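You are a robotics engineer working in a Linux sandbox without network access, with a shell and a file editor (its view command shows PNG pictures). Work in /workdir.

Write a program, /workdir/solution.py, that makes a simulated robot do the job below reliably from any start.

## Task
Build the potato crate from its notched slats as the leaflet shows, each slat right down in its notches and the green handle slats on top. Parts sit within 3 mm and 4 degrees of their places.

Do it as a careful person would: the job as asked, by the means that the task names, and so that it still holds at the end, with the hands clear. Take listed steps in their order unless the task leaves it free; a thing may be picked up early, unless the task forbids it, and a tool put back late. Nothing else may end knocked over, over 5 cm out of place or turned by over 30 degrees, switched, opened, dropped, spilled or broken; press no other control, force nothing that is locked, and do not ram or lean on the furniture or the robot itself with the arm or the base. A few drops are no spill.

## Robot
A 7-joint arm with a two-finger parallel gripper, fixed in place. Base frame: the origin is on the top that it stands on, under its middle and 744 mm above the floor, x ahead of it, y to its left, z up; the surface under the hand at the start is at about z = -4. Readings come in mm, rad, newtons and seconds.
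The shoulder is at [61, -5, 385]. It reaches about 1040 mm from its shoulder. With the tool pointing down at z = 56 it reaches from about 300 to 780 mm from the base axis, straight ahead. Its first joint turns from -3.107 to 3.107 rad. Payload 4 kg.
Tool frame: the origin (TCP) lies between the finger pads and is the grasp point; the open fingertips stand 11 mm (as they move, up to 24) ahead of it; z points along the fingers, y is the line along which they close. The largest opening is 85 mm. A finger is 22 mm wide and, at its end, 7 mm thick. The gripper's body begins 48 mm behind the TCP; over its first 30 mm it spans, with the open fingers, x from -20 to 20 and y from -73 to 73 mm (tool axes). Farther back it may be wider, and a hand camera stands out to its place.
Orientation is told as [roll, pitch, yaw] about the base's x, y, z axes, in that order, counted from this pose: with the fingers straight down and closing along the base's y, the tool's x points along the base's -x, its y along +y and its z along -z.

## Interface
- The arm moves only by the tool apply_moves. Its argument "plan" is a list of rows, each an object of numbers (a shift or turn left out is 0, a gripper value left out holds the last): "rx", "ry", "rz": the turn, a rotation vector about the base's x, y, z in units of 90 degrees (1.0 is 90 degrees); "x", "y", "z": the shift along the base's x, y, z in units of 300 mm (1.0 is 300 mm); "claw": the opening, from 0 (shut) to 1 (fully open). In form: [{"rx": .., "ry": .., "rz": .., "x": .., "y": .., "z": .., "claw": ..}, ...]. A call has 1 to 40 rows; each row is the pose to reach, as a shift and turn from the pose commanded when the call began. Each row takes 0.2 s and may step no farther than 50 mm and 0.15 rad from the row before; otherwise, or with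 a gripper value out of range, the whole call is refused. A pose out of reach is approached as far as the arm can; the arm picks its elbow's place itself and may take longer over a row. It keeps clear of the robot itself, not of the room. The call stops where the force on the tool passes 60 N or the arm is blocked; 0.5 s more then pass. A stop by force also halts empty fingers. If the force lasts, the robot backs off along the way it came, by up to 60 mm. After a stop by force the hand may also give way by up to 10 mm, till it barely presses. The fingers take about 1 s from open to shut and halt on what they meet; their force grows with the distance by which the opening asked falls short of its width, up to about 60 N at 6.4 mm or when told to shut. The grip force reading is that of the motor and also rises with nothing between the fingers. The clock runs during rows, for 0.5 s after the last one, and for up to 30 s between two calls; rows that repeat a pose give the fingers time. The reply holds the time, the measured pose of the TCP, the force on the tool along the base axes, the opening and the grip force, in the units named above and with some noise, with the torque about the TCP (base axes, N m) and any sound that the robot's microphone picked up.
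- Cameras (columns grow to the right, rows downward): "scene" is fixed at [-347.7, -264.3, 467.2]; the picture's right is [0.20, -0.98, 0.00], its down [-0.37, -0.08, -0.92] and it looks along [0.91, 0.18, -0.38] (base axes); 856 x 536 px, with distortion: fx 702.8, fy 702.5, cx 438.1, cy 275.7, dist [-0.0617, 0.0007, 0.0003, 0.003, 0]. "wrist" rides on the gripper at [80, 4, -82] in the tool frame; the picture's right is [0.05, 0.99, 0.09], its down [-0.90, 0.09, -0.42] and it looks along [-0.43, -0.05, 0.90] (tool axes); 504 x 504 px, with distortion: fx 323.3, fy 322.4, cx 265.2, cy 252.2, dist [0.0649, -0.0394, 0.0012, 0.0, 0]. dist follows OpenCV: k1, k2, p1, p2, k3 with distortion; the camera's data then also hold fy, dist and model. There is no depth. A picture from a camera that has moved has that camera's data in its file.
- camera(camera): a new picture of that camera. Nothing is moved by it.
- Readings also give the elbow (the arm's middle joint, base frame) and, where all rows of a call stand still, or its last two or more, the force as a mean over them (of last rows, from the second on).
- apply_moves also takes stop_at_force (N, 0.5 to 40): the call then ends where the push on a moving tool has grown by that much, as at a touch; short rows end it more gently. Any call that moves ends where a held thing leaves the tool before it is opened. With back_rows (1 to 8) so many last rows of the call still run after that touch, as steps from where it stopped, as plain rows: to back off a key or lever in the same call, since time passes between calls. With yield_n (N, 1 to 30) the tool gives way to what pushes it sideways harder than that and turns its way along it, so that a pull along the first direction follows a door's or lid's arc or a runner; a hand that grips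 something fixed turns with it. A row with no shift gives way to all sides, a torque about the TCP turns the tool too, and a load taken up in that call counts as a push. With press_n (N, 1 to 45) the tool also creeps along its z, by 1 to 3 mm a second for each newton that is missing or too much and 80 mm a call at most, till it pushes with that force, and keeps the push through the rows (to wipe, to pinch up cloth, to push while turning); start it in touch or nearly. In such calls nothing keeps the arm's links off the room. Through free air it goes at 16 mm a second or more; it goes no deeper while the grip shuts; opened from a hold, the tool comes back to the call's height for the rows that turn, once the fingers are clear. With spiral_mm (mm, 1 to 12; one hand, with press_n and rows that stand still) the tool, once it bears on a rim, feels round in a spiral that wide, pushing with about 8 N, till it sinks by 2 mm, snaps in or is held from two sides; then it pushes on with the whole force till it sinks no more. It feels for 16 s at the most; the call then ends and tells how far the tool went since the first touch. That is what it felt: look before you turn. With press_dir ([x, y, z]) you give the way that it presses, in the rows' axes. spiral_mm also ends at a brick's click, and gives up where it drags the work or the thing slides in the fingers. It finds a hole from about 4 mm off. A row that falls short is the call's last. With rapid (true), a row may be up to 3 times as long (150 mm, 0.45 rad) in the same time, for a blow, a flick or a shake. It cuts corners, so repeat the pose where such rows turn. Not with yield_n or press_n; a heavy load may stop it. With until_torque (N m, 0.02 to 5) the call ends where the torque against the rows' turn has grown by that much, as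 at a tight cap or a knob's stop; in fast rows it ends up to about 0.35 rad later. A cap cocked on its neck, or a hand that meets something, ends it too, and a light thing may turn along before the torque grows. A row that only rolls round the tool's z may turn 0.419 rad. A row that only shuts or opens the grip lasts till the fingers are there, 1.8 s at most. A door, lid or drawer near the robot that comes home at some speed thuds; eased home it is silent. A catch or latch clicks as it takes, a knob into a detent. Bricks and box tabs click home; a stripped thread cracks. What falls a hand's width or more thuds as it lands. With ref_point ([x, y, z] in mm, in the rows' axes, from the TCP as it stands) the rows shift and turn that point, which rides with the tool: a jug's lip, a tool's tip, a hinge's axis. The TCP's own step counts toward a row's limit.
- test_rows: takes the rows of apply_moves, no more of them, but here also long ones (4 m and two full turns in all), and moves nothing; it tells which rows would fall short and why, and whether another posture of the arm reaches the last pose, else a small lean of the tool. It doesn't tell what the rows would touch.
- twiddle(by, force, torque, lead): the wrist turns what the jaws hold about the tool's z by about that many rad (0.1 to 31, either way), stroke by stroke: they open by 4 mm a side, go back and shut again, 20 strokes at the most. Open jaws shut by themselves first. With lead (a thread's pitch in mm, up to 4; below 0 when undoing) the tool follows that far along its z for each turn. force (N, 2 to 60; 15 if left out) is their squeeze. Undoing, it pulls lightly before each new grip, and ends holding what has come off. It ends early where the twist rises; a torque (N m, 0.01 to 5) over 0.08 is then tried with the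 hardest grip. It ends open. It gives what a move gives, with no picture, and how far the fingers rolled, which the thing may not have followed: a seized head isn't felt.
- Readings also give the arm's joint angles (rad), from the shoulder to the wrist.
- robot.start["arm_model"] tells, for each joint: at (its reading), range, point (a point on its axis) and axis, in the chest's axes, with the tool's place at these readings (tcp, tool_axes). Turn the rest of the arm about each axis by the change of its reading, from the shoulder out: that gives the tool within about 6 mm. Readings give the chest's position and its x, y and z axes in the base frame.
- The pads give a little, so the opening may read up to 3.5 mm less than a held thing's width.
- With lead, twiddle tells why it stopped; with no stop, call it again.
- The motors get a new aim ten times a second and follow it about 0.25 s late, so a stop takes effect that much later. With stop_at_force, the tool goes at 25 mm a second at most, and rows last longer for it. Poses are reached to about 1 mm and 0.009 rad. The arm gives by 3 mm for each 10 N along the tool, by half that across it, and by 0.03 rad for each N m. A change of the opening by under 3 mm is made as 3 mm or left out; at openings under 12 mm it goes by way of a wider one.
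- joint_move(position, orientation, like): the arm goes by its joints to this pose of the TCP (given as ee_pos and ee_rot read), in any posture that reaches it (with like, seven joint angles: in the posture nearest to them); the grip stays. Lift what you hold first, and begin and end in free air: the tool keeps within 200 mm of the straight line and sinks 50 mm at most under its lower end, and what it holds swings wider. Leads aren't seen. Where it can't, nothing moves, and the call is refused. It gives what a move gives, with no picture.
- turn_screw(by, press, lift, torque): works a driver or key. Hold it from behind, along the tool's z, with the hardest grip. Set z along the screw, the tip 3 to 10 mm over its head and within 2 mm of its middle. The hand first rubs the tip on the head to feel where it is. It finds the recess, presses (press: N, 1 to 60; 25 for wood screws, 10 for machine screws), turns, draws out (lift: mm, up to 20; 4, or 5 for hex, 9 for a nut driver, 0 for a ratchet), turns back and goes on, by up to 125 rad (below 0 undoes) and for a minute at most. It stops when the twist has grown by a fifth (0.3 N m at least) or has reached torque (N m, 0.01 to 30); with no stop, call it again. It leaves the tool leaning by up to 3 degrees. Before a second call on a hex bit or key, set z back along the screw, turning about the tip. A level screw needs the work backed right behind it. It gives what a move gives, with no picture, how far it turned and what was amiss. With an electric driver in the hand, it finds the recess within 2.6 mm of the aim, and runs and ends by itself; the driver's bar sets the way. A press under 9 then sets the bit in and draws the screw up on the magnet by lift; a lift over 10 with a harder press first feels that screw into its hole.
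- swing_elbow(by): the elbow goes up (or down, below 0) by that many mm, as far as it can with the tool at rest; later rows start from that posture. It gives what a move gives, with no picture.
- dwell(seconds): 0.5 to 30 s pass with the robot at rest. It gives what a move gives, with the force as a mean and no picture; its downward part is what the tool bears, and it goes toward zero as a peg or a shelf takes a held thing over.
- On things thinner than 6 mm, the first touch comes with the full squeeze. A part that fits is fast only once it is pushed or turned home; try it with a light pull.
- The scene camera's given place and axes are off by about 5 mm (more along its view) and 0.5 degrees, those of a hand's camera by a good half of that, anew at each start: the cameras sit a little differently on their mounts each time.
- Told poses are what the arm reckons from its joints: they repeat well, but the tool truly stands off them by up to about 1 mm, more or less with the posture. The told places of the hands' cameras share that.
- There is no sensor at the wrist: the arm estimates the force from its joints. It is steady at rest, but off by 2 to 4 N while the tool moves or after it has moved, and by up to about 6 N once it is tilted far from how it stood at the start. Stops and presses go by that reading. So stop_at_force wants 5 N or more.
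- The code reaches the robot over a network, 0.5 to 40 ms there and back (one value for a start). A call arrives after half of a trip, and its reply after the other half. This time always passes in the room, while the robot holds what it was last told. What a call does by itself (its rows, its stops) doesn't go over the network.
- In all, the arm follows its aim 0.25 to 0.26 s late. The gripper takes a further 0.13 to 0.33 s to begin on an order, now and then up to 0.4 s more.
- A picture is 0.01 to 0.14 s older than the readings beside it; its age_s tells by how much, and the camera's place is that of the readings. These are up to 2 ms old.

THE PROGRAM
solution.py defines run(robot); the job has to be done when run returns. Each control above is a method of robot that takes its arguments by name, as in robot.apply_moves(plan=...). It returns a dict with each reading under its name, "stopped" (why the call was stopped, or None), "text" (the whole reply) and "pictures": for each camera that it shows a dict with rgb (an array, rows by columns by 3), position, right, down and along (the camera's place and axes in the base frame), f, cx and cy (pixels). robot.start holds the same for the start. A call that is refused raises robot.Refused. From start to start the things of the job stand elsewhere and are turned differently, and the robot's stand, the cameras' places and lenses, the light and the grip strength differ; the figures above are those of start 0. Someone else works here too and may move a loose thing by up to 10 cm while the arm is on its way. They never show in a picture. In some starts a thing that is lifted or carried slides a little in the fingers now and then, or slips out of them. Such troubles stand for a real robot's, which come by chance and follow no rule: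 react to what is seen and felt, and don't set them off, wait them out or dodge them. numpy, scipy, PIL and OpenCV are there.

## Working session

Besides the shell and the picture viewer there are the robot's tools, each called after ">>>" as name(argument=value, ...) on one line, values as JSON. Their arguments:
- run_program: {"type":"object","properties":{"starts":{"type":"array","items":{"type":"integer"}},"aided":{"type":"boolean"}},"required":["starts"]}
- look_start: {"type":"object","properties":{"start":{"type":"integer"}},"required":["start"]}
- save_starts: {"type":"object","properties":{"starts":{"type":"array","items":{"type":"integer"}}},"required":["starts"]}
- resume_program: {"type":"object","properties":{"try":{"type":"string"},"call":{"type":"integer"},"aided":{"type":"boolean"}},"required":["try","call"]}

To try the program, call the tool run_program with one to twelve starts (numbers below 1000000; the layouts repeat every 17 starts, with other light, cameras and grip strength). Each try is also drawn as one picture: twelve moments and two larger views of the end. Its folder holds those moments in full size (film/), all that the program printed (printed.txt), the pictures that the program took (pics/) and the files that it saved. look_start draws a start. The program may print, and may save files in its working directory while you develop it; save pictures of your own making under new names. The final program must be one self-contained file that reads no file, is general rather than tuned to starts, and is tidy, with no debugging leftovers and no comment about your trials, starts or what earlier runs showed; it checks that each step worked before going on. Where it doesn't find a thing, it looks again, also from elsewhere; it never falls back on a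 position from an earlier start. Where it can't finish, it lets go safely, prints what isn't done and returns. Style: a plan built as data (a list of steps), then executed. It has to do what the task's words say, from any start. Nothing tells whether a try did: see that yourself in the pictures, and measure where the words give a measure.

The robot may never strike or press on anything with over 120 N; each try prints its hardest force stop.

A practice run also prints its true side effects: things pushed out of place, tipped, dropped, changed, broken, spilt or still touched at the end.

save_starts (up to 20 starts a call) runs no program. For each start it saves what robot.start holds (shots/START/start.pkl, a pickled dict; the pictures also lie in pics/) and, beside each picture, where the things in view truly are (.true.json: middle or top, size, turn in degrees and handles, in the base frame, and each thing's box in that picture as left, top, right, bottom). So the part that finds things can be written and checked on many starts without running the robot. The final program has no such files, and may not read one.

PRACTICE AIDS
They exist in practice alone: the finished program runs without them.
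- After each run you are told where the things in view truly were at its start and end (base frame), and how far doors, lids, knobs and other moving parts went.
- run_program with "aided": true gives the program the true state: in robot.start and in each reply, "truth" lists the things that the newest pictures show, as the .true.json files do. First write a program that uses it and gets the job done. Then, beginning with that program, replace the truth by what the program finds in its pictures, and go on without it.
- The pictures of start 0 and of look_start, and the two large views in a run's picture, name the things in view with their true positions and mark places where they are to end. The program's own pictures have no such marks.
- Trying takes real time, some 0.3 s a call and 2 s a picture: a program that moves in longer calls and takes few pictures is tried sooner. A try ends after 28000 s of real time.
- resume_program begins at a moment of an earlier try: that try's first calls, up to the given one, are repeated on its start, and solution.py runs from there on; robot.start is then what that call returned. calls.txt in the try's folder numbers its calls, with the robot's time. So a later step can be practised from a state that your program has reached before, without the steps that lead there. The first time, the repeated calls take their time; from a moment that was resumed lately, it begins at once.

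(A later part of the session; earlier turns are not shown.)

>>> run_program(starts=[1020,1021,1022,1023,1024,1025,1026,1027,1028,1029,1030,1031])

```text
start 1020: the program ran to its end; ended at 522 s after 310 calls; force stops 0; side effects: none; picture: runs/030_start1020/film.png
truly, at the start (base frame, mm): slatted bottom middle [535.0, 64.0, 30.0], turned -129.0 degrees; short slat middle [783.0, 271.0, 30.0], turned -48.0 degrees; short slat middle [751.0, 242.0, 30.0], turned -48.0 degrees; long slat middle [209.0, -193.0, 3.0], turned 127.0 degrees; long slat middle [324.0, -135.0, 30.0], turned 146.0 degrees; short slat middle [700.0, 242.0, 30.0], turned 127.0 degrees; short slat middle [686.0, 184.0, 30.0], turned -48.0 degrees; long slat middle [370.0, -59.0, 30.0], turned -48.0 degrees; long slat middle [402.0, -30.0, 30.0], turned -48.0 degrees; handle slat middle [816.0, 300.0, 36.0], turned -48.0 degrees; handle slat middle [463.0, 171.0, 36.0], turned -138.0 degrees; crate parts board middle [536.0, 90.0, 1.0], turned -138.0 degrees
truly, at the end (base frame, mm): slatted bottom middle [536.0, 64.0, 30.0], turned -129.0 degrees; short slat middle [606.0, 151.0, 116.0], turned -39.0 degrees; short slat middle [468.0, -22.0, 116.0], turned -39.0 degrees; long slat middle [479.0, 111.0, 145.0], turned 51.0 degrees; long slat middle [595.0, 18.0, 145.0], turned -129.0 degrees; short slat middle [605.0, 151.0, 59.0], turned 141.0 degrees; short slat middle [467.0, -22.0, 59.0], turned -39.0 degrees; long slat middle [595.0, 18.0, 87.0], turned 51.0 degrees; long slat middle [479.0, 111.0, 87.0], turned 51.0 degrees; handle slat middle [607.0, 150.0, 180.0], turned -39.0 degrees; handle slat middle [468.0, -22.0, 180.0], turned 141.0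 degrees; leaflet middle [708.0, -127.0, 128.0], turned -138.0 degrees; crate parts board middle [536.0, 90.0, 1.0], turned -138.0 degrees
The crate is built.

start 1021: the program ran to its end; ended at 396 s after 241 calls; force stops 0; side effects: none; picture: runs/030_start1021/film.png
truly, at the start (base frame, mm): slatted bottom middle [510.0, 15.0, 24.0], turned -36.0 degrees; short slat middle [259.0, 199.0, 24.0], turned 54.0 degrees; short slat middle [303.0, 178.0, 24.0], turned 46.0 degrees; long slat middle [722.0, -277.0, 24.0], turned -126.0 degrees; long slat middle [710.0, -207.0, 24.0], turned -124.0 degrees; short slat middle [331.0, 147.0, 24.0], turned 54.0 degrees; short slat middle [366.0, 121.0, 24.0], turned 54.0 degrees; long slat middle [676.0, -142.0, 24.0], turned 54.0 degrees; long slat middle [641.0, -116.0, 24.0], turned 54.0 degrees; handle slat middle [223.0, 226.0, 30.0], turned 54.0 degrees; handle slat middle [432.0, -91.0, 30.0], turned -36.0 degrees; crate parts board middle [493.0, -8.0, -4.0], turned -36.0 degrees
truly, at the end (base frame, mm): slatted bottom middle [511.0, 15.0, 24.0], turned -36.0 degrees; short slat middle [424.0, 78.0, 107.0], turned 54.0 degrees; short slat middle [596.0, -47.0, 107.0], turned 54.0 degrees; long slat middle [468.0, -42.0, 135.0], turned -36.0 degrees; long slat middle [552.0, 73.0, 135.0], turned 144.0 degrees; short slat middle [425.0, 78.0, 52.0], turned 54.0 degrees; short slat middle [596.0, -47.0, 52.0], turned 54.0 degrees; long slat middle [469.0, -42.0, 80.0], turned -36.0 degrees; long slat middle [553.0, 73.0, 80.0], turned -36.0 degrees; handle slat middle [424.0, 78.0, 169.0], turned 54.0 degrees; handle slat middle [596.0, -46.0, 169.0], turned 54.0 degrees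; crate parts board middle [493.0, -8.0, -4.0], turned -36.0 degrees; leaflet middle [664.0, 214.0, 123.0], turned -38.0 degrees
The crate is built.

start 1022: the program ran to its end; ended at 448 s after 276 calls; force stops 0; side effects: none; picture: runs/030_start1022/film.png
truly, at the start (base frame, mm): slatted bottom middle [513.0, 24.0, 31.0], turned -32.0 degrees; short slat middle [271.0, 217.0, 31.0], turned 56.0 degrees; short slat middle [308.0, 193.0, 31.0], turned 56.0 degrees; long slat middle [778.0, -158.0, 31.0], turned 56.0 degrees; long slat middle [741.0, -133.0, 31.0], turned 56.0 degrees; short slat middle [345.0, 168.0, 31.0], turned 56.0 degrees; short slat middle [382.0, 143.0, 31.0], turned 56.0 degrees; long slat middle [704.0, -108.0, 31.0], turned 56.0 degrees; long slat middle [667.0, -84.0, 31.0], turned 56.0 degrees; handle slat middle [234.0, 242.0, 37.0], turned 56.0 degrees; handle slat middle [455.0, -69.0, 37.0], turned -34.0 degrees; crate parts board middle [515.0, 19.0, 4.0], turned -34.0 degrees; leaflet middle [665.0, 262.0, 131.0], turned -37.0 degrees
truly, at the end (base frame, mm): slatted bottom middle [515.0, 24.0, 31.0], turned -32.0 degrees; short slat middle [427.0, 80.0, 113.0], turned 58.0 degrees; short slat middle [603.0, -30.0, 113.0], turned 58.0 degrees; long slat middle [478.0, -35.0, 140.0], turned 148.0 degrees; long slat middle [552.0, 84.0, 140.0], turned -32.0 degrees; short slat middle [427.0, 80.0, 58.0], turned 58.0 degrees; short slat middle [603.0, -31.0, 58.0], turned 58.0 degrees; long slat middle [478.0, -35.0, 86.0], turned -32.0 degrees; long slat middle [552.0, 84.0, 86.0], turned -32.0 degrees; handle slat middle [427.0, 80.0, 173.0], turned 58.0 degrees; handle slat middle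 [603.0, -30.0, 173.0], turned 58.0 degrees; crate parts board middle [515.0, 19.0, 4.0], turned -34.0 degrees; leaflet middle [665.0, 262.0, 131.0], turned -37.0 degrees
The crate is built.

start 1023: the program ran to its end; ended at 422 s after 257 calls; force stops 0; side effects: none; picture: runs/030_start1023/film.png
truly, at the start (base frame, mm): slatted bottom middle [536.0, 41.0, 27.0], turned -133.0 degrees; short slat middle [759.0, 250.0, 27.0], turned -49.0 degrees; short slat middle [725.0, 220.0, 27.0], turned -49.0 degrees; long slat middle [215.0, -196.0, 27.0], turned -79.0 degrees; long slat middle [295.0, -116.0, 27.0], turned -49.0 degrees; short slat middle [691.0, 191.0, 27.0], turned -49.0 degrees; short slat middle [658.0, 161.0, 27.0], turned -49.0 degrees; long slat middle [329.0, -87.0, 27.0], turned -49.0 degrees; long slat middle [363.0, -57.0, 27.0], turned -49.0 degrees; handle slat middle [793.0, 279.0, 33.0], turned -49.0 degrees; handle slat middle [433.0, 144.0, 33.0], turned -139.0 degrees; leaflet middle [700.0, -144.0, 127.0], turned -137.0 degrees; crate parts board middle [503.0, 64.0, 0.0], turned -139.0 degrees
truly, at the end (base frame, mm): slatted bottom middle [536.0, 41.0, 27.0], turned -133.0 degrees; short slat middle [608.0, 116.0, 109.0], turned -43.0 degrees; short slat middle [465.0, -35.0, 109.0], turned -43.0 degrees; long slat middle [485.0, 88.0, 136.0], turned 46.0 degrees; long slat middle [587.0, -8.0, 136.0], turned 46.0 degrees; short slat middle [607.0, 116.0, 54.0], turned -43.0 degrees; short slat middle [465.0, -35.0, 54.0], turned -43.0 degrees; long slat middle [485.0, 88.0, 81.0], turned 47.0 degrees; long slat middle [587.0, -7.0, 81.0], turned 47.0 degrees; handle slat middle [607.0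, 115.0, 169.0], turned -43.0 degrees; handle slat middle [464.0, -35.0, 169.0], turned 137.0 degrees; crate parts board middle [503.0, 64.0, 0.0], turned -139.0 degrees; leaflet middle [700.0, -144.0, 127.0], turned -137.0 degrees
The crate is built.

start 1024: the program ran to its end; ended at 405 s after 242 calls; force stops 0; side effects: none; picture: runs/030_start1024/film.png
truly, at the start (base frame, mm): slatted bottom middle [513.0, 131.0, 27.0], turned -128.0 degrees; short slat middle [703.0, 378.0, 27.0], turned -38.0 degrees; short slat middle [676.0, 343.0, 27.0], turned -38.0 degrees; long slat middle [280.0, -93.0, 27.0], turned -45.0 degrees; long slat middle [324.0, -67.0, 27.0], turned -38.0 degrees; short slat middle [649.0, 308.0, 27.0], turned -38.0 degrees; short slat middle [622.0, 273.0, 27.0], turned -38.0 degrees; long slat middle [351.0, -32.0, 27.0], turned -38.0 degrees; long slat middle [378.0, 4.0, 27.0], turned -38.0 degrees; handle slat middle [730.0, 413.0, 33.0], turned -38.0 degrees; handle slat middle [405.0, 214.0, 33.0], turned -128.0 degrees; leaflet middle [713.0, -13.0, 126.0], turned -126.0 degrees; crate parts board middle [490.0, 149.0, -1.0], turned -128.0 degrees
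truly, at the end (base frame, mm): slatted bottom middle [515.0, 132.0, 27.0], turned -127.0 degrees; short slat middle [582.0, 218.0, 112.0], turned -38.0 degrees; short slat middle [450.0, 46.0, 112.0], turned -38.0 degrees; long slat middle [459.0, 176.0, 140.0], turned 53.0 degrees; long slat middle [574.0, 87.0, 140.0], turned 53.0 degrees; short slat middle [581.0, 218.0, 55.0], turned -37.0 degrees; short slat middle [449.0, 46.0, 55.0], turned -37.0 degrees; long slat middle [458.0, 176.0, 83.0], turned 53.0 degrees; long slat middle [574.0, 87.0, 83.0], turned 53.0 degrees; handle slat middle [583.0, 217.0, 175.0], turned -38.0 degrees; handle slat middle [451.0, 45.0, 175.0], turned 143.0 degrees; leaflet middle [713.0, -13.0, 126.0], turned -126.0 degrees; crate parts board middle [490.0, 149.0, -1.0], turned -128.0 degrees
The crate is built.

start 1025: the program ran to its end; ended at 429 s after 259 calls; force stops 0; side effects: none; picture: runs/030_start1025/film.png
truly, at the start (base frame, mm): slatted bottom middle [548.0, -26.0, 33.0], turned -35.0 degrees; short slat middle [305.0, 146.0, 33.0], turned 55.0 degrees; short slat middle [340.0, 122.0, 33.0], turned 55.0 degrees; long slat middle [841.0, -231.0, 33.0], turned 38.0 degrees; long slat middle [744.0, -200.0, 33.0], turned 55.0 degrees; short slat middle [374.0, 97.0, 33.0], turned 55.0 degrees; short slat middle [409.0, 73.0, 33.0], turned 55.0 degrees; long slat middle [710.0, -175.0, 33.0], turned 55.0 degrees; long slat middle [655.0, -160.0, 33.0], turned -121.0 degrees; handle slat middle [270.0, 171.0, 39.0], turned 55.0 degrees; handle slat middle [471.0, -135.0, 39.0], turned -35.0 degrees; leaflet middle [694.0, 177.0, 130.0], turned -37.0 degrees; crate parts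 board middle [532.0, -49.0, 4.0], turned -35.0 degrees
truly, at the end (base frame, mm): slatted bottom middle [549.0, -26.0, 33.0], turned -35.0 degrees; short slat middle [457.0, 39.0, 122.0], turned 55.0 degrees; short slat middle [642.0, -92.0, 122.0], turned 55.0 degrees; long slat middle [506.0, -89.0, 152.0], turned -35.0 degrees; long slat middle [506.0, -89.0, 92.0], turned 145.0 degrees; short slat middle [456.0, 39.0, 63.0], turned 55.0 degrees; short slat middle [642.0, -92.0, 63.0], turned 55.0 degrees; long slat middle [594.0, 36.0, 92.0], turned -35.0 degrees; long slat middle [594.0, 36.0, 152.0], turned 145.0 degrees; handle slat middle [457.0, 38.0, 188.0], turned 55.0 degrees; handle slat middle [643.0, -93.0, 188.0], turned 55.0 degrees; crate parts board middle [532.0, -49.0, 4.0], turned -35.0 degrees; leaflet middle [694.0, 177.0, 130.0], turned -37.0 degrees
The crate is built.

start 1026: the program ran to its end; ended at 408 s after 245 calls; force stops 0; side effects: none; picture: runs/030_start1026/film.png
truly, at the start (base frame, mm): slatted bottom middle [575.0, -24.0, 28.0], turned -36.0 degrees; short slat middle [334.0, 153.0, 28.0], turned 54.0 degrees; short slat middle [368.0, 128.0, 28.0], turned 54.0 degrees; long slat middle [803.0, -228.0, 28.0], turned 54.0 degrees; long slat middle [769.0, -202.0, 28.0], turned 54.0 degrees; short slat middle [376.0, 90.0, 28.0], turned 51.0 degrees; short slat middle [437.0, 77.0, 28.0], turned 54.0 degrees; long slat middle [734.0, -177.0, 28.0], turned 54.0 degrees; long slat middle [700.0, -152.0, 28.0], turned 54.0 degrees; handle slat middle [300.0, 178.0, 34.0], turned 54.0 degrees; handle slat middle [494.0, -136.0, 34.0], turned -36.0 degrees; leaflet middle [734.0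, 174.0, 129.0], turned -34.0 degrees; crate parts board middle [558.0, -48.0, 2.0], turned -36.0 degrees
truly, at the end (base frame, mm): slatted bottom middle [578.0, -25.0, 28.0], turned -36.0 degrees; short slat middle [498.0, 34.0, 108.0], turned 54.0 degrees; short slat middle [661.0, -85.0, 108.0], turned 54.0 degrees; long slat middle [539.0, -81.0, 134.0], turned 144.0 degrees; long slat middle [619.0, 29.0, 134.0], turned 144.0 degrees; short slat middle [497.0, 34.0, 55.0], turned 54.0 degrees; short slat middle [661.0, -85.0, 55.0], turned 54.0 degrees; long slat middle [539.0, -80.0, 81.0], turned -36.0 degrees; long slat middle [619.0, 30.0, 81.0], turned -36.0 degrees; handle slat middle [497.0, 33.0, 166.0], turned 54.0 degrees; handle slat middle [661.0, -84.0, 166.0], turned 54.0 degrees; crate parts board middle [558.0, -48.0, 2.0], turned -36.0 degrees; leaflet middle [734.0, 174.0, 129.0], turned -34.0 degrees
The crate is built.

start 1027: the program ran to its end; ended at 400 s after 242 calls; force stops 0; side effects: none; picture: runs/030_start1027/film.png
truly, at the start (base frame, mm): slatted bottom middle [545.0, 136.0, 29.0], turned -134.0 degrees; short slat middle [754.0, 349.0, 29.0], turned -44.0 degrees; short slat middle [724.0, 318.0, 29.0], turned -44.0 degrees; long slat middle [257.0, -78.0, 29.0], turned -34.0 degrees; long slat middle [342.0, -30.0, 29.0], turned -44.0 degrees; short slat middle [693.0, 279.0, 29.0], turned -44.0 degrees; short slat middle [665.0, 258.0, 29.0], turned -44.0 degrees; long slat middle [372.0, 1.0, 29.0], turned -44.0 degrees; long slat middle [401.0, 31.0, 29.0], turned -44.0 degrees; handle slat middle [784.0, 379.0, 34.0], turned -44.0 degrees; handle slat middle [447.0, 232.0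, 34.0], turned -134.0 degrees; leaflet middle [707.0, -46.0, 128.0], turned -135.0 degrees; crate parts board middle [524.0, 156.0, 1.0], turned -134.0 degrees
truly, at the end (base frame, mm): slatted bottom middle [545.0, 135.0, 29.0], turned -134.0 degrees; short slat middle [620.0, 210.0, 111.0], turned -44.0 degrees; short slat middle [473.0, 60.0, 111.0], turned -44.0 degrees; long slat middle [496.0, 184.0, 138.0], turned 46.0 degrees; long slat middle [596.0, 86.0, 138.0], turned 46.0 degrees; short slat middle [619.0, 210.0, 56.0], turned -44.0 degrees; short slat middle [472.0, 60.0, 56.0], turned -44.0 degrees; long slat middle [496.0, 184.0, 83.0], turned 46.0 degrees; long slat middle [596.0, 86.0, 83.0], turned 46.0 degrees; handle slat middle [620.0, 209.0, 171.0], turned -45.0 degrees; handle slat middle [473.0, 60.0, 171.0], turned 136.0 degrees; leaflet middle [707.0, -46.0, 128.0], turned -135.0 degrees; crate parts board middle [524.0, 156.0, 1.0], turned -134.0 degrees
The crate is built.

start 1028: the program ran to its end; ended at 605 s after 355 calls; force stops 0; side effects: none; picture: runs/030_start1028/film.png
truly, at the start (base frame, mm): slatted bottom middle [574.0, -39.0, 33.0], turned -37.0 degrees; short slat middle [332.0, 142.0, 33.0], turned 53.0 degrees; short slat middle [367.0, 116.0, 33.0], turned 53.0 degrees; long slat middle [864.0, -291.0, 33.0], turned 53.0 degrees; long slat middle [767.0, -219.0, 33.0], turned 53.0 degrees; short slat middle [401.0, 91.0, 33.0], turned 53.0 degrees; short slat middle [408.0, 41.0, 33.0], turned 49.0 degrees; long slat middle [732.0, -194.0, 33.0], turned 53.0 degrees; long slat middle [698.0, -168.0, 33.0], turned 53.0 degrees; handle slat middle [298.0, 168.0, 40.0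], turned 53.0 degrees; handle slat middle [493.0, -146.0, 40.0], turned -37.0 degrees; crate parts board middle [556.0, -62.0, 4.0], turned -37.0 degrees; leaflet middle [707.0, 181.0, 131.0], turned -35.0 degrees
truly, at the end (base frame, mm): slatted bottom middle [575.0, -39.0, 33.0], turned -37.0 degrees; short slat middle [485.0, 29.0, 123.0], turned 53.0 degrees; short slat middle [667.0, -107.0, 123.0], turned 53.0 degrees; long slat middle [622.0, 22.0, 152.0], turned 143.0 degrees; long slat middle [530.0, -101.0, 152.0], turned 143.0 degrees; short slat middle [485.0, 29.0, 63.0], turned 53.0 degrees; short slat middle [667.0, -107.0, 63.0], turned 53.0 degrees; long slat middle [530.0, -100.0, 93.0], turned -37.0 degrees; long slat middle [622.0, 23.0, 93.0], turned -37.0 degrees; handle slat middle [485.0, 29.0, 188.0], turned 53.0 degrees; handle slat middle [667.0, -108.0, 188.0], turned 54.0 degrees; crate parts board middle [556.0, -62.0, 4.0], turned -37.0 degrees; leaflet middle [707.0, 181.0, 131.0], turned -35.0 degrees
Looking again: the slat slipped out of the fingers.
Looking again: the slat slipped out of the fingers.
Looking again: the slat slipped out of the fingers.
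Looking again: the slat slipped out of the fingers.
The crate is built.

start 1029: the program ran to its end; ended at 409 s after 256 calls; force stops 0; side effects: none; picture: runs/030_start1029/film.png
truly, at the start (base frame, mm): slatted bottom middle [538.0, -34.0, 29.0], turned -143.0 degrees; short slat middle [782.0, 148.0, 29.0], turned -53.0 degrees; short slat middle [747.0, 122.0, 29.0], turned -53.0 degrees; long slat middle [272.0, -196.0, 29.0], turned -53.0 degrees; long slat middle [307.0, -170.0, 29.0], turned -53.0 degrees; short slat middle [712.0, 96.0, 29.0], turned -53.0 degrees; short slat middle [677.0, 70.0, 29.0], turned -53.0 degrees; long slat middle [342.0, -144.0, 29.0], turned -53.0 degrees; long slat middle [376.0, -118.0, 29.0], turned -53.0 degrees; handle slat middle [816.0, 174.0, 35.0], turned -53.0 degrees; handle slat middle [455.0, 76.0, 35.0], turned -143.0 degrees
truly, at the end (base frame, mm): slatted bottom middle [539.0, -34.0, 29.0], turned -143.0 degrees; short slat middle [619.0, 27.0, 108.0], turned -53.0 degrees; short slat middle [459.0, -93.0, 108.0], turned -53.0 degrees; long slat middle [499.0, 21.0, 134.0], turned 37.0 degrees; long slat middle [580.0, -87.0, 134.0], turned 37.0 degrees; short slat middle [619.0, 26.0, 55.0], turned -53.0 degrees; short slat middle [459.0, -94.0, 55.0], turned -53.0 degrees; long slat middle [498.0, 20.0, 81.0], turned 37.0 degrees; long slat middle [580.0, -88.0, 81.0], turned 37.0 degrees; handle slat middle [620.0, 26.0, 166.0], turned -53.0 degrees; handle slat middle [459.0, -93.0, 166.0], turned 127.0 degrees; crate parts board middle [520.0, -11.0, 3.0], turned -143.0 degrees; leaflet middle [712.0, -222.0, 129.0], turned -144.0 degrees
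The crate is built.

start 1030: the program ran to its end; ended at 403 s after 242 calls; force stops 0; side effects: none; picture: runs/030_start1030/film.png
truly, at the start (base frame, mm): slatted bottom middle [511.0, 91.0, 28.0], turned 47.0 degrees; short slat middle [741.0, 335.0, 28.0], turned -42.0 degrees; short slat middle [711.0, 302.0, 28.0], turned -42.0 degrees; long slat middle [256.0, -60.0, 28.0], turned 140.0 degrees; long slat middle [331.0, -75.0, 28.0], turned -42.0 degrees; short slat middle [682.0, 270.0, 28.0], turned -42.0 degrees; short slat middle [652.0, 237.0, 28.0], turned -42.0 degrees; long slat middle [360.0, -42.0, 28.0], turned -42.0 degrees; long slat middle [390.0, -9.0, 28.0], turned -42.0 degrees; handle slat middle [770.0, 368.0, 34.0], turned -42.0 degrees; handle slat middle [432.0, 198.0, 34.0], turned -132.0 degrees; leaflet middle [741.0, -57.0, 129.0], turned -132.0 degrees; crate parts board middle [512.0, 125.0, 2.0], turned -132.0 degrees
truly, at the end (base frame, mm): slatted bottom middle [512.0, 90.0, 28.0], turned 47.0 degrees; short slat middle [582.0, 162.0, 107.0], turned -43.0 degrees; short slat middle [444.0, 16.0, 107.0], turned -43.0 degrees; long slat middle [464.0, 136.0, 133.0], turned -133.0 degrees; long slat middle [562.0, 43.0, 133.0], turned 47.0 degrees; short slat middle [581.0, 163.0, 54.0], turned -43.0 degrees; short slat middle [444.0, 16.0, 54.0], turned -43.0 degrees; long slat middle [464.0, 136.0, 81.0], turned 47.0 degrees; long slat middle [562.0, 43.0, 81.0], turned 47.0 degrees; handle slat middle [582.0, 162.0, 165.0], turned -43.0 degrees; handle slat middle [444.0, 16.0, 165.0], turned 137.0 degrees; leaflet middle [741.0, -57.0, 129.0], turned -132.0 degrees; crate parts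 board middle [512.0, 125.0, 2.0], turned -132.0 degrees
The crate is built.

start 1031: the program ran to its end; ended at 419 s after 251 calls; force stops 0; side effects: none; picture: runs/030_start1031/film.png
truly, at the start (base frame, mm): slatted bottom middle [546.0, 209.0, 29.0], turned -13.0 degrees; short slat middle [237.0, 282.0, 29.0], turned 77.0 degrees; short slat middle [281.0, 272.0, 29.0], turned 77.0 degrees; long slat middle [886.0, 118.0, 29.0], turned 70.0 degrees; long slat middle [808.0, 117.0, 29.0], turned 77.0 degrees; short slat middle [325.0, 261.0, 29.0], turned 77.0 degrees; short slat middle [369.0, 251.0, 29.0], turned 77.0 degrees; long slat middle [764.0, 127.0, 29.0], turned 77.0 degrees; long slat middle [720.0, 138.0, 29.0], turned 77.0 degrees; handle slat middle [194.0, 292.0, 35.0], turned 77.0 degrees; handle slat middle [514.0, 75.0, 35.0], turned -13.0 degrees; leaflet middle [606.0, 452.0, 127.0], turned -15.0 degrees; crate parts board middle [539.0, 180.0, 0.0], turned -13.0 degrees
truly, at the end (base frame, mm): slatted bottom middle [547.0, 210.0, 29.0], turned -13.0 degrees; short slat middle [439.0, 236.0, 116.0], turned 77.0 degrees; short slat middle [656.0, 185.0, 116.0], turned 77.0 degrees; long slat middle [531.0, 137.0, 145.0], turned 167.0 degrees; long slat middle [565.0, 283.0, 145.0], turned 167.0 degrees; short slat middle [439.0, 235.0, 58.0], turned 77.0 degrees; short slat middle [656.0, 185.0, 58.0], turned 77.0 degrees; long slat middle [530.0, 137.0, 87.0], turned 167.0 degrees; long slat middle [565.0, 283.0, 87.0], turned -13.0 degrees; handle slat middle [440.0, 235.0, 180.0], turned 77.0 degrees; handle slat middle [656.0, 185.0, 180.0], turned 77.0 degrees; crate parts board middle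 [539.0, 180.0, 0.0], turned -13.0 degrees
The crate is built.
```

```bash
cd /workdir && md5sum solution.py dev/final_030.py && wc -l solution.py && ls runs | tail -15
```

```text
fb0e473486897bb463b3af90da31db62  solution.py
fb0e473486897bb463b3af90da31db62  dev/final_030.py
1689 solution.py
029_start253
029_start254
029_start255
030_start1020
030_start1021
030_start1022
030_start1023
030_start1024
030_start1025
030_start1026
030_start1027
030_start1028
030_start1029
030_start1030
030_start1031
```

>>> run_program(starts=[1032,1033,1034,1035,1036])

```text
start 1032: the program ran to its end; ended at 407 s after 250 calls; force stops 0; side effects: none; picture: runs/031_start1032/film.png
truly, at the start (base frame, mm): slatted bottom middle [549.0, 2.0, 28.0], turned -149.0 degrees; short slat middle [818.0, 163.0, 28.0], turned -59.0 degrees; short slat middle [780.0, 140.0, 28.0], turned -59.0 degrees; long slat middle [214.0, -194.0, 28.0], turned -80.0 degrees; long slat middle [300.0, -115.0, 28.0], turned -59.0 degrees; short slat middle [742.0, 117.0, 28.0], turned -59.0 degrees; short slat middle [703.0, 94.0, 28.0], turned -59.0 degrees; long slat middle [338.0, -92.0, 28.0], turned -59.0 degrees; long slat middle [377.0, -69.0, 28.0], turned -59.0 degrees; handle slat middle [857.0, 186.0, 35.0], turned -59.0 degrees; handle slat middle [482.0, 114.0, 35.0], turned -149.0 degrees; leaflet middle [678.0, -201.0, 127.0], turned -150.0 degrees; crate parts board middle [535.0, 26.0, 0.0], turned -149.0 degrees
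truly, at the end (base frame, mm): slatted bottom middle [549.0, 2.0, 28.0], turned -149.0 degrees; short slat middle [644.0, 60.0, 114.0], turned -59.0 degrees; short slat middle [456.0, -53.0, 114.0], turned -59.0 degrees; long slat middle [511.0, 67.0, 143.0], turned 31.0 degrees; long slat middle [588.0, -59.0, 143.0], turned 31.0 degrees; short slat middle [643.0, 59.0, 57.0], turned -59.0 degrees; short slat middle [456.0, -54.0, 57.0], turned -59.0 degrees; long slat middle [511.0, 66.0, 86.0], turned 31.0 degrees; long slat middle [588.0, -60.0, 86.0], turned 31.0 degrees; handle slat middle [644.0, 61.0, 178.0], turned -59.0 degrees; handle slat middle [456.0, -53.0, 178.0], turned 121.0 degrees; crate parts board middle [535.0, 26.0, 0.0], turned -149.0 degrees; leaflet middle [678.0, -201.0, 127.0], turned -150.0 degrees
The crate is built.

start 1033: the program ran to its end; ended at 406 s after 239 calls; force stops 0; side effects: none; picture: runs/031_start1033/film.png
truly, at the start (base frame, mm): slatted bottom middle [522.0, 135.0, 33.0], turned -130.0 degrees; short slat middle [731.0, 380.0, 33.0], turned -40.0 degrees; short slat middle [701.0, 345.0, 33.0], turned -40.0 degrees; long slat middle [274.0, -133.0, 33.0], turned 107.0 degrees; long slat middle [319.0, -61.0, 33.0], turned -40.0 degrees; short slat middle [671.0, 310.0, 33.0], turned -40.0 degrees; short slat middle [642.0, 275.0, 33.0], turned -40.0 degrees; long slat middle [349.0, -26.0, 33.0], turned -40.0 degrees; long slat middle [378.0, 9.0, 33.0], turned -40.0 degrees; handle slat middle [760.0, 415.0, 39.0], turned -40.0 degrees; handle slat middle [423.0, 219.0, 39.0], turned -130.0 degrees; leaflet middle [661.0, -72.0, 131.0], turned -129.0 degrees; crate parts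 board middle [501.0, 153.0, 5.0], turned -130.0 degrees
truly, at the end (base frame, mm): slatted bottom middle [524.0, 134.0, 33.0], turned -130.0 degrees; short slat middle [595.0, 216.0, 118.0], turned -40.0 degrees; short slat middle [455.0, 51.0, 118.0], turned -40.0 degrees; long slat middle [469.0, 181.0, 146.0], turned -130.0 degrees; long slat middle [580.0, 86.0, 146.0], turned 50.0 degrees; short slat middle [595.0, 216.0, 61.0], turned -40.0 degrees; short slat middle [455.0, 51.0, 61.0], turned -40.0 degrees; long slat middle [470.0, 181.0, 89.0], turned 50.0 degrees; long slat middle [581.0, 87.0, 89.0], turned 50.0 degrees; handle slat middle [594.0, 216.0, 180.0], turned -40.0 degrees; handle slat middle [455.0, 51.0, 180.0], turned 140.0 degrees; leaflet middle [661.0, -72.0, 131.0], turned -129.0 degrees; crate parts board middle [501.0, 153.0, 5.0], turned -130.0 degrees
The crate is built.

start 1034: the program ran to its end; ended at 426 s after 259 calls; force stops 0; side effects: none; picture: runs/031_start1034/film.png
truly, at the start (base frame, mm): slatted bottom middle [573.0, -36.0, 35.0], turned -34.0 degrees; short slat middle [300.0, 119.0, 35.0], turned 62.0 degrees; short slat middle [348.0, 115.0, 35.0], turned 56.0 degrees; long slat middle [824.0, -239.0, 35.0], turned 56.0 degrees; long slat middle [786.0, -214.0, 35.0], turned 56.0 degrees; short slat middle [385.0, 90.0, 35.0], turned 56.0 degrees; short slat middle [422.0, 65.0, 35.0], turned 56.0 degrees; long slat middle [749.0, -189.0, 35.0], turned 56.0 degrees; long slat middle [711.0, -164.0, 35.0], turned 56.0 degrees; handle slat middle [273.0, 166.0, 41.0], turned 56.0 degrees; handle slat middle [500.0, -144.0, 41.0], turned -34.0 degrees; crate parts board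 middle [557.0, -60.0, 5.0], turned -34.0 degrees; leaflet middle [699.0, 180.0, 132.0], turned -35.0 degrees
truly, at the end (base frame, mm): slatted bottom middle [576.0, -37.0, 35.0], turned -34.0 degrees; short slat middle [482.0, 26.0, 124.0], turned 56.0 degrees; short slat middle [671.0, -100.0, 124.0], turned 56.0 degrees; long slat middle [535.0, -101.0, 153.0], turned 146.0 degrees; long slat middle [619.0, 26.0, 153.0], turned 146.0 degrees; short slat middle [482.0, 26.0, 64.0], turned 56.0 degrees; short slat middle [670.0, -100.0, 64.0], turned 56.0 degrees; long slat middle [534.0, -100.0, 94.0], turned 146.0 degrees; long slat middle [619.0, 27.0, 94.0], turned -34.0 degrees; handle slat middle [483.0, 26.0, 189.0], turned 56.0 degrees; handle slat middle [671.0, -100.0, 189.0], turned 56.0 degrees; crate parts board middle [557.0, -60.0, 5.0], turned -34.0 degrees; leaflet middle [699.0, 180.0, 132.0], turned -35.0 degrees
The crate is built.

start 1035: the program ran to its end; ended at 410 s after 255 calls; force stops 0; side effects: none; picture: runs/031_start1035/film.png
truly, at the start (base frame, mm): slatted bottom middle [553.0, -17.0, 23.0], turned -147.0 degrees; short slat middle [815.0, 153.0, 23.0], turned -57.0 degrees; short slat middle [778.0, 129.0, 23.0], turned -57.0 degrees; long slat middle [192.0, -167.0, 23.0], turned 122.0 degrees; long slat middle [309.0, -140.0, 23.0], turned -57.0 degrees; short slat middle [740.0, 104.0, 23.0], turned -57.0 degrees; short slat middle [703.0, 80.0, 23.0], turned -57.0 degrees; long slat middle [346.0, -116.0, 23.0], turned -57.0 degrees; long slat middle [384.0, -92.0, 23.0], turned -57.0 degrees; handle slat middle [852.0, 177.0, 29.0], turned -57.0 degrees; handle slat middle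 [480.0, 96.0, 29.0], turned -147.0 degrees; leaflet middle [663.0, -232.0, 123.0], turned -147.0 degrees; crate parts board middle [538.0, 8.0, -4.0], turned -147.0 degrees
truly, at the end (base frame, mm): slatted bottom middle [553.0, -17.0, 23.0], turned -147.0 degrees; short slat middle [641.0, 39.0, 105.0], turned -57.0 degrees; short slat middle [465.0, -74.0, 105.0], turned -57.0 degrees; long slat middle [515.0, 41.0, 132.0], turned -147.0 degrees; long slat middle [591.0, -77.0, 132.0], turned 33.0 degrees; short slat middle [640.0, 39.0, 51.0], turned -57.0 degrees; short slat middle [465.0, -74.0, 51.0], turned -57.0 degrees; long slat middle [515.0, 41.0, 78.0], turned 33.0 degrees; long slat middle [591.0, -76.0, 78.0], turned 33.0 degrees; handle slat middle [640.0, 39.0, 166.0], turned -57.0 degrees; handle slat middle [466.0, -74.0, 166.0], turned 123.0 degrees; crate parts board middle [538.0, 8.0, -4.0], turned -147.0 degrees; leaflet middle [663.0, -232.0, 123.0], turned -147.0 degrees
The crate is built.

start 1036: the program ran to its end; ended at 416 s after 254 calls; force stops 0; side effects: none; picture: runs/031_start1036/film.png
truly, at the start (base frame, mm): slatted bottom middle [578.0, 17.0, 33.0], turned -34.0 degrees; short slat middle [325.0, 188.0, 33.0], turned 56.0 degrees; short slat middle [361.0, 164.0, 33.0], turned 56.0 degrees; long slat middle [821.0, -270.0, 33.0], turned -124.0 degrees; long slat middle [818.0, -160.0, 33.0], turned -131.0 degrees; short slat middle [397.0, 139.0, 33.0], turned 56.0 degrees; short slat middle [433.0, 115.0, 33.0], turned 56.0 degrees; long slat middle [748.0, -130.0, 33.0], turned 56.0 degrees; long slat middle [677.0, -161.0, 33.0], turned 59.0 degrees; handle slat middle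 [289.0, 212.0, 40.0], turned 56.0 degrees; handle slat middle [505.0, -91.0, 40.0], turned -34.0 degrees; leaflet middle [718.0, 213.0, 132.0], turned -34.0 degrees; crate parts board middle [563.0, -6.0, 5.0], turned -34.0 degrees
truly, at the end (base frame, mm): slatted bottom middle [580.0, 17.0, 33.0], turned -34.0 degrees; short slat middle [488.0, 79.0, 121.0], turned 56.0 degrees; short slat middle [673.0, -45.0, 121.0], turned 56.0 degrees; long slat middle [538.0, -46.0, 150.0], turned -34.0 degrees; long slat middle [622.0, 79.0, 150.0], turned 146.0 degrees; short slat middle [488.0, 79.0, 62.0], turned 56.0 degrees; short slat middle [673.0, -45.0, 62.0], turned 56.0 degrees; long slat middle [538.0, -45.0, 92.0], turned -34.0 degrees; long slat middle [622.0, 79.0, 92.0], turned -34.0 degrees; handle slat middle [487.0, 78.0, 185.0], turned 56.0 degrees; handle slat middle [673.0, -46.0, 185.0], turned 56.0 degrees; crate parts board middle [563.0, -6.0, 5.0], turned -34.0 degrees; leaflet middle [718.0, 213.0, 132.0], turned -34.0 degrees
The crate is built.
```

View /workdir/runs/031_start1036/film.png

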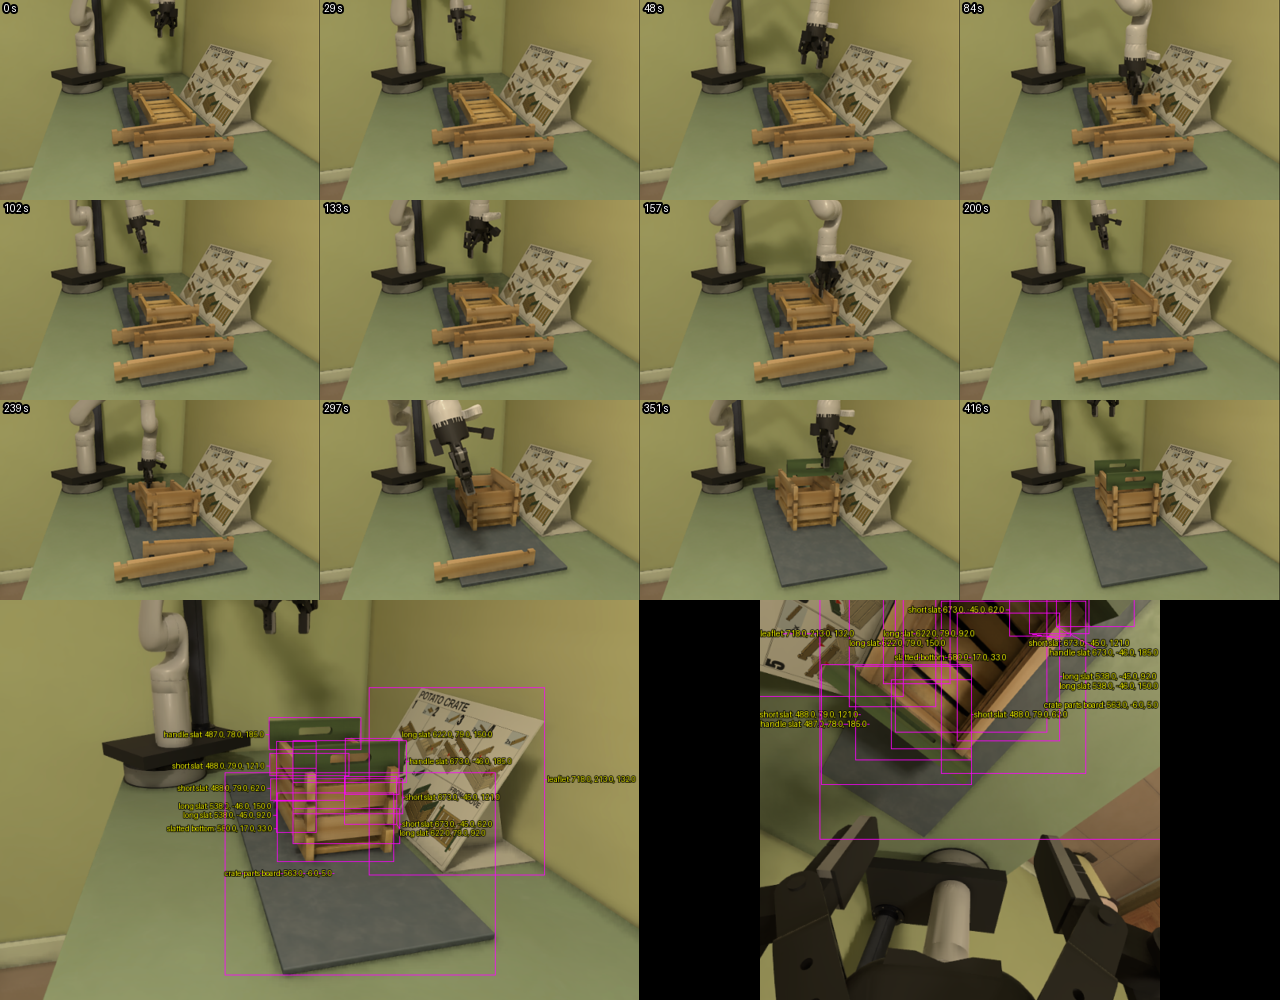

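```bash
cd /workdir && ls runs/031_start1036; for d in runs/030_start10* runs/031_start10*; do echo "== $d: $(cat $d/printed.txt | tr '\n' '|' | cut -c1-700)"; done; head -20 runs/031_start1036/calls.txt
```

```text
calls.txt
film
film.png
pics
printed.txt
solution.py
== runs/030_start1020: The crate is built.|
== runs/030_start1021: The crate is built.|
== runs/030_start1022: The crate is built.|
== runs/030_start1023: The crate is built.|
== runs/030_start1024: The crate is built.|
== runs/030_start1025: The crate is built.|
== runs/030_start1026: The crate is built.|
== runs/030_start1027: The crate is built.|
== runs/030_start1028: Looking again: the slat slipped out of the fingers.|Looking again: the slat slipped out of the fingers.|Looking again: the slat slipped out of the fingers.|Looking again: the slat slipped out of the fingers.|The crate is built.|
== runs/030_start1029: The crate is built.|
== runs/030_start1030: The crate is built.|
== runs/030_start1031: The crate is built.|
== runs/031_start1032: The crate is built.|
== runs/031_start1033: The crate is built.|
== runs/031_start1034: The crate is built.|
== runs/031_start1035: The crate is built.|
== runs/031_start1036: The crate is built.|
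1 1.1 s apply_moves
2 1.9 s apply_moves
3 9.4 s joint_move
4 12.8 s apply_moves
5 12.8 s camera
6 15.3 s apply_moves
7 15.4 s camera
8 18.1 s apply_moves
9 18.2 s camera
10 21.1 s apply_moves
11 21.1 s camera
12 29.1 s apply_moves
13 29.1 s camera
14 31.0 s apply_moves
15 31.1 s camera
16 32.8 s apply_moves
17 32.9 s camera
18 35.2 s apply_moves
19 35.2 s camera
20 37.4 s apply_moves
```

```bash
cd /workdir && ls dev dev/* | head -120; cat mk.sh; echo; cat dev/tail.py; ls runs/028_start2* | head -20
```

```text
dev/aided1.py
dev/aided2.py
dev/baseline1.py
dev/chk.py
dev/drops.py
dev/drops_only.py
dev/ed.py
dev/ev.sh
dev/final_025.py
dev/final_030.py
dev/h.py
dev/mlib.py
dev/p1_shapes.py
dev/p2_view.py
dev/p3_find.py
dev/p4_arm.py
dev/p5_plan.py
dev/p6_job.py
dev/pics.py
dev/plate.py
dev/show.py
dev/t1.py
dev/t10.py
dev/t11.py
dev/t12.py
dev/t13.py
dev/t14.py
dev/t15.py
dev/t16.py
dev/t2.py
dev/t3.py
dev/t4.py
dev/t5.py
dev/t6.py
dev/t7.py
dev/t8.py
dev/t9.py
dev/tail.py
dev/tr.py

dev:
aided1.py
aided2.py
baseline1.py
chk.py
drops.py
drops_only.py
ed.py
ev.sh
final_025.py
final_030.py
h.py
mlib.py
p1_shapes.py
p2_view.py
p3_find.py
p4_arm.py
p5_plan.py
p6_job.py
pics.py
plate.py
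show.py
t1.py
t10.py
t11.py
t12.py
t13.py
t14.py
t15.py
t16.py
t2.py
t3.py
t4.py
t5.py
t6.py
t7.py
t8.py
t9.py
tail.py
tr.py
#!/bin/sh
cd /workdir; cat dev/p[0-9]_*.py "$@" > solution.py; python -c "import ast;ast.parse(open('solution.py').read())"; wc -l solution.py



# ---- development logging
import pickle, time, traceback, builtins
np.set_printoptions(suppress=True, precision=2, linewidth=200)
_T0 = time.process_time()
def LOG(*a):
    with open('log.txt', 'a') as f: builtins.print('%5.0f' % (time.process_time() - _T0), *a, file=f)
def print(*a):
    LOG('PRINT', *a); builtins.print(*a)
Evidence.__repr__ = lambda s: f"<n{s.seen} e{s.edges:.2f} x{s.ends:.2f} c{s.miscoloured:.2f}>"
Part.__repr__ = lambda s: f"{s.kind}{s.pose.p.round(1)} yaw{np.degrees(bearing(s.pose.R[:, 0])):.1f} up{s.pose.R[2].round(2)}"
Grip.__repr__ = lambda g: 'faces%d lean%.2f pitch%.2f tcp%s open%.0f cost%.1f' % (g.by_faces, g.lean, g.pitch, g.tcp.round(0), g.opening, g.cost)
Pose.__repr__ = lambda s: f"P{s.p.round(1)}"
View.__repr__ = lambda s: f"v{getattr(s, 'n', '')}"
class Spy:
    def __init__(s, robot):
        s.r = robot; s.Refused = robot.Refused; s.start = dict(robot.start); s.log = []; s.n = 0; s.job = None
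        if 'ee_pos' not in s.start or 'wrist' not in s.start.get('pictures', {}):
            s.start.update(robot.dwell(seconds=.5)); s.start['pictures'] = robot.camera(camera='wrist')['pictures']
        s.d = s.start
    def camera(s, **k):
        d = s.r.camera(**k); s.n += 1; j = s.job
        state = dict(parts=[(p.kind, p.pose.p, p.pose.R, p.scale, tuple(map(tuple, p.steps))) for p in j.parts] if j.crate else [], corr=(j.arm.mount.correction.p, j.arm.mount.correction.R), grey=j.arm.mount.grey,
                     board=j.board and (j.board.pose.p, j.board.pose.R, j.board.half), load=j.load and (j.load.slat.kind, j.holding.p, j.holding.R))
        s.log.append((state, {**{a: b for a, b in s.d.items() if a != 'pictures'}, 'truth': d.get('truth')}, d['pictures']['wrist'])); LOG('    #%d picture v%d' % (s.n, len(s.log) - 1)); s.truth = d.get('truth')
        return d
    def __getattr__(s, name):
        def call(**k):
            d = getattr(s.r, name)(**k); s.n += 1
            if 'ee_pos' in d:
                s.d = d
                LOG('    #%d' % s.n, name[:5], len(k.get('plan', [])), d['ee_pos'], 'F', np.round(d['ft_force']), 'gap', d['finger_gap'], 'q', np.round(d['joint angles'], 1), 't', d['time_s'], d['stopped'] or '', d.get('heard', ''))
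            return d
        return call
def _trace(cls, name, show=lambda self, r: r):
    f = getattr(cls, name)
    def g(self, *a, **k):
        LOG('>', name, *a)
        r = f(self, *a, **k)
        out = show(self, r)
        if out is not None: LOG('<', name, out)
        return r
    setattr(cls, name, g)
for _n in ('pick', 'sink_in', 'release', 'put_in', 'put_down', 'examine', 'review', 'find_crate_again', 'drag', 'free_hand'):
    if hasattr(Job, _n): _trace(Job, _n)
_trace(Job, 'survey', lambda j, r: (j.crate.scale, j.arm.mount.correction.p, j.board.half, len(j.loose), j.parts))
_trace(Job, 'search', lambda j, r: (j.missing, len(j.crate.steps), j.parts))
_trace(Job, 'count_seated', lambda j, r: (len(j.crate.steps)))
_trace(Job, 'measure_load', lambda j, r: (j.holding.p, np.degrees(pose_change(j.holding, j.load.grip.holding)[3:]).round(1), 'nominal', j.load.grip.holding.p, r, j.crate))
_refit = Job.refit
def _r(self, part, *a):
    r = _refit(self, part, *a); LOG('  refit', part.kind, pose_change(r[0].pose, part.pose)[:3].round(1), r); return r
Job.refit = _r
_cs = Job.count_seated
def _c(self):
    if self.steps_left and self.loose: LOG('  MISPLACED %.1f' % min(misplacement(s, self.seat(self.steps_left[0])) for s in self.loose))
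    return _cs(self)
Job.count_seated = _c
_look = Arm.look
def _l(self):
    v = _look(self); v.n = len(self.robot.log) - 1; return v
Arm.look = _l
_init = Job.__init__
def _i(self, robot):
    _init(self, robot); robot.job = self
Job.__init__ = _i
_run = run
def run(robot):
    spy = Spy(robot)
    try: _run(spy)
    except Exception:
        LOG(traceback.format_exc()); raise
    finally: pickle.dump((spy.start, spy.log), open('log.pkl', 'wb'))
runs/028_start238:
calls.txt
film
film.png
log.pkl
log.txt
pics
printed.txt
solution.py

runs/028_start239:
calls.txt
film
film.png
log.pkl
log.txt
pics
printed.txt
solution.py
```

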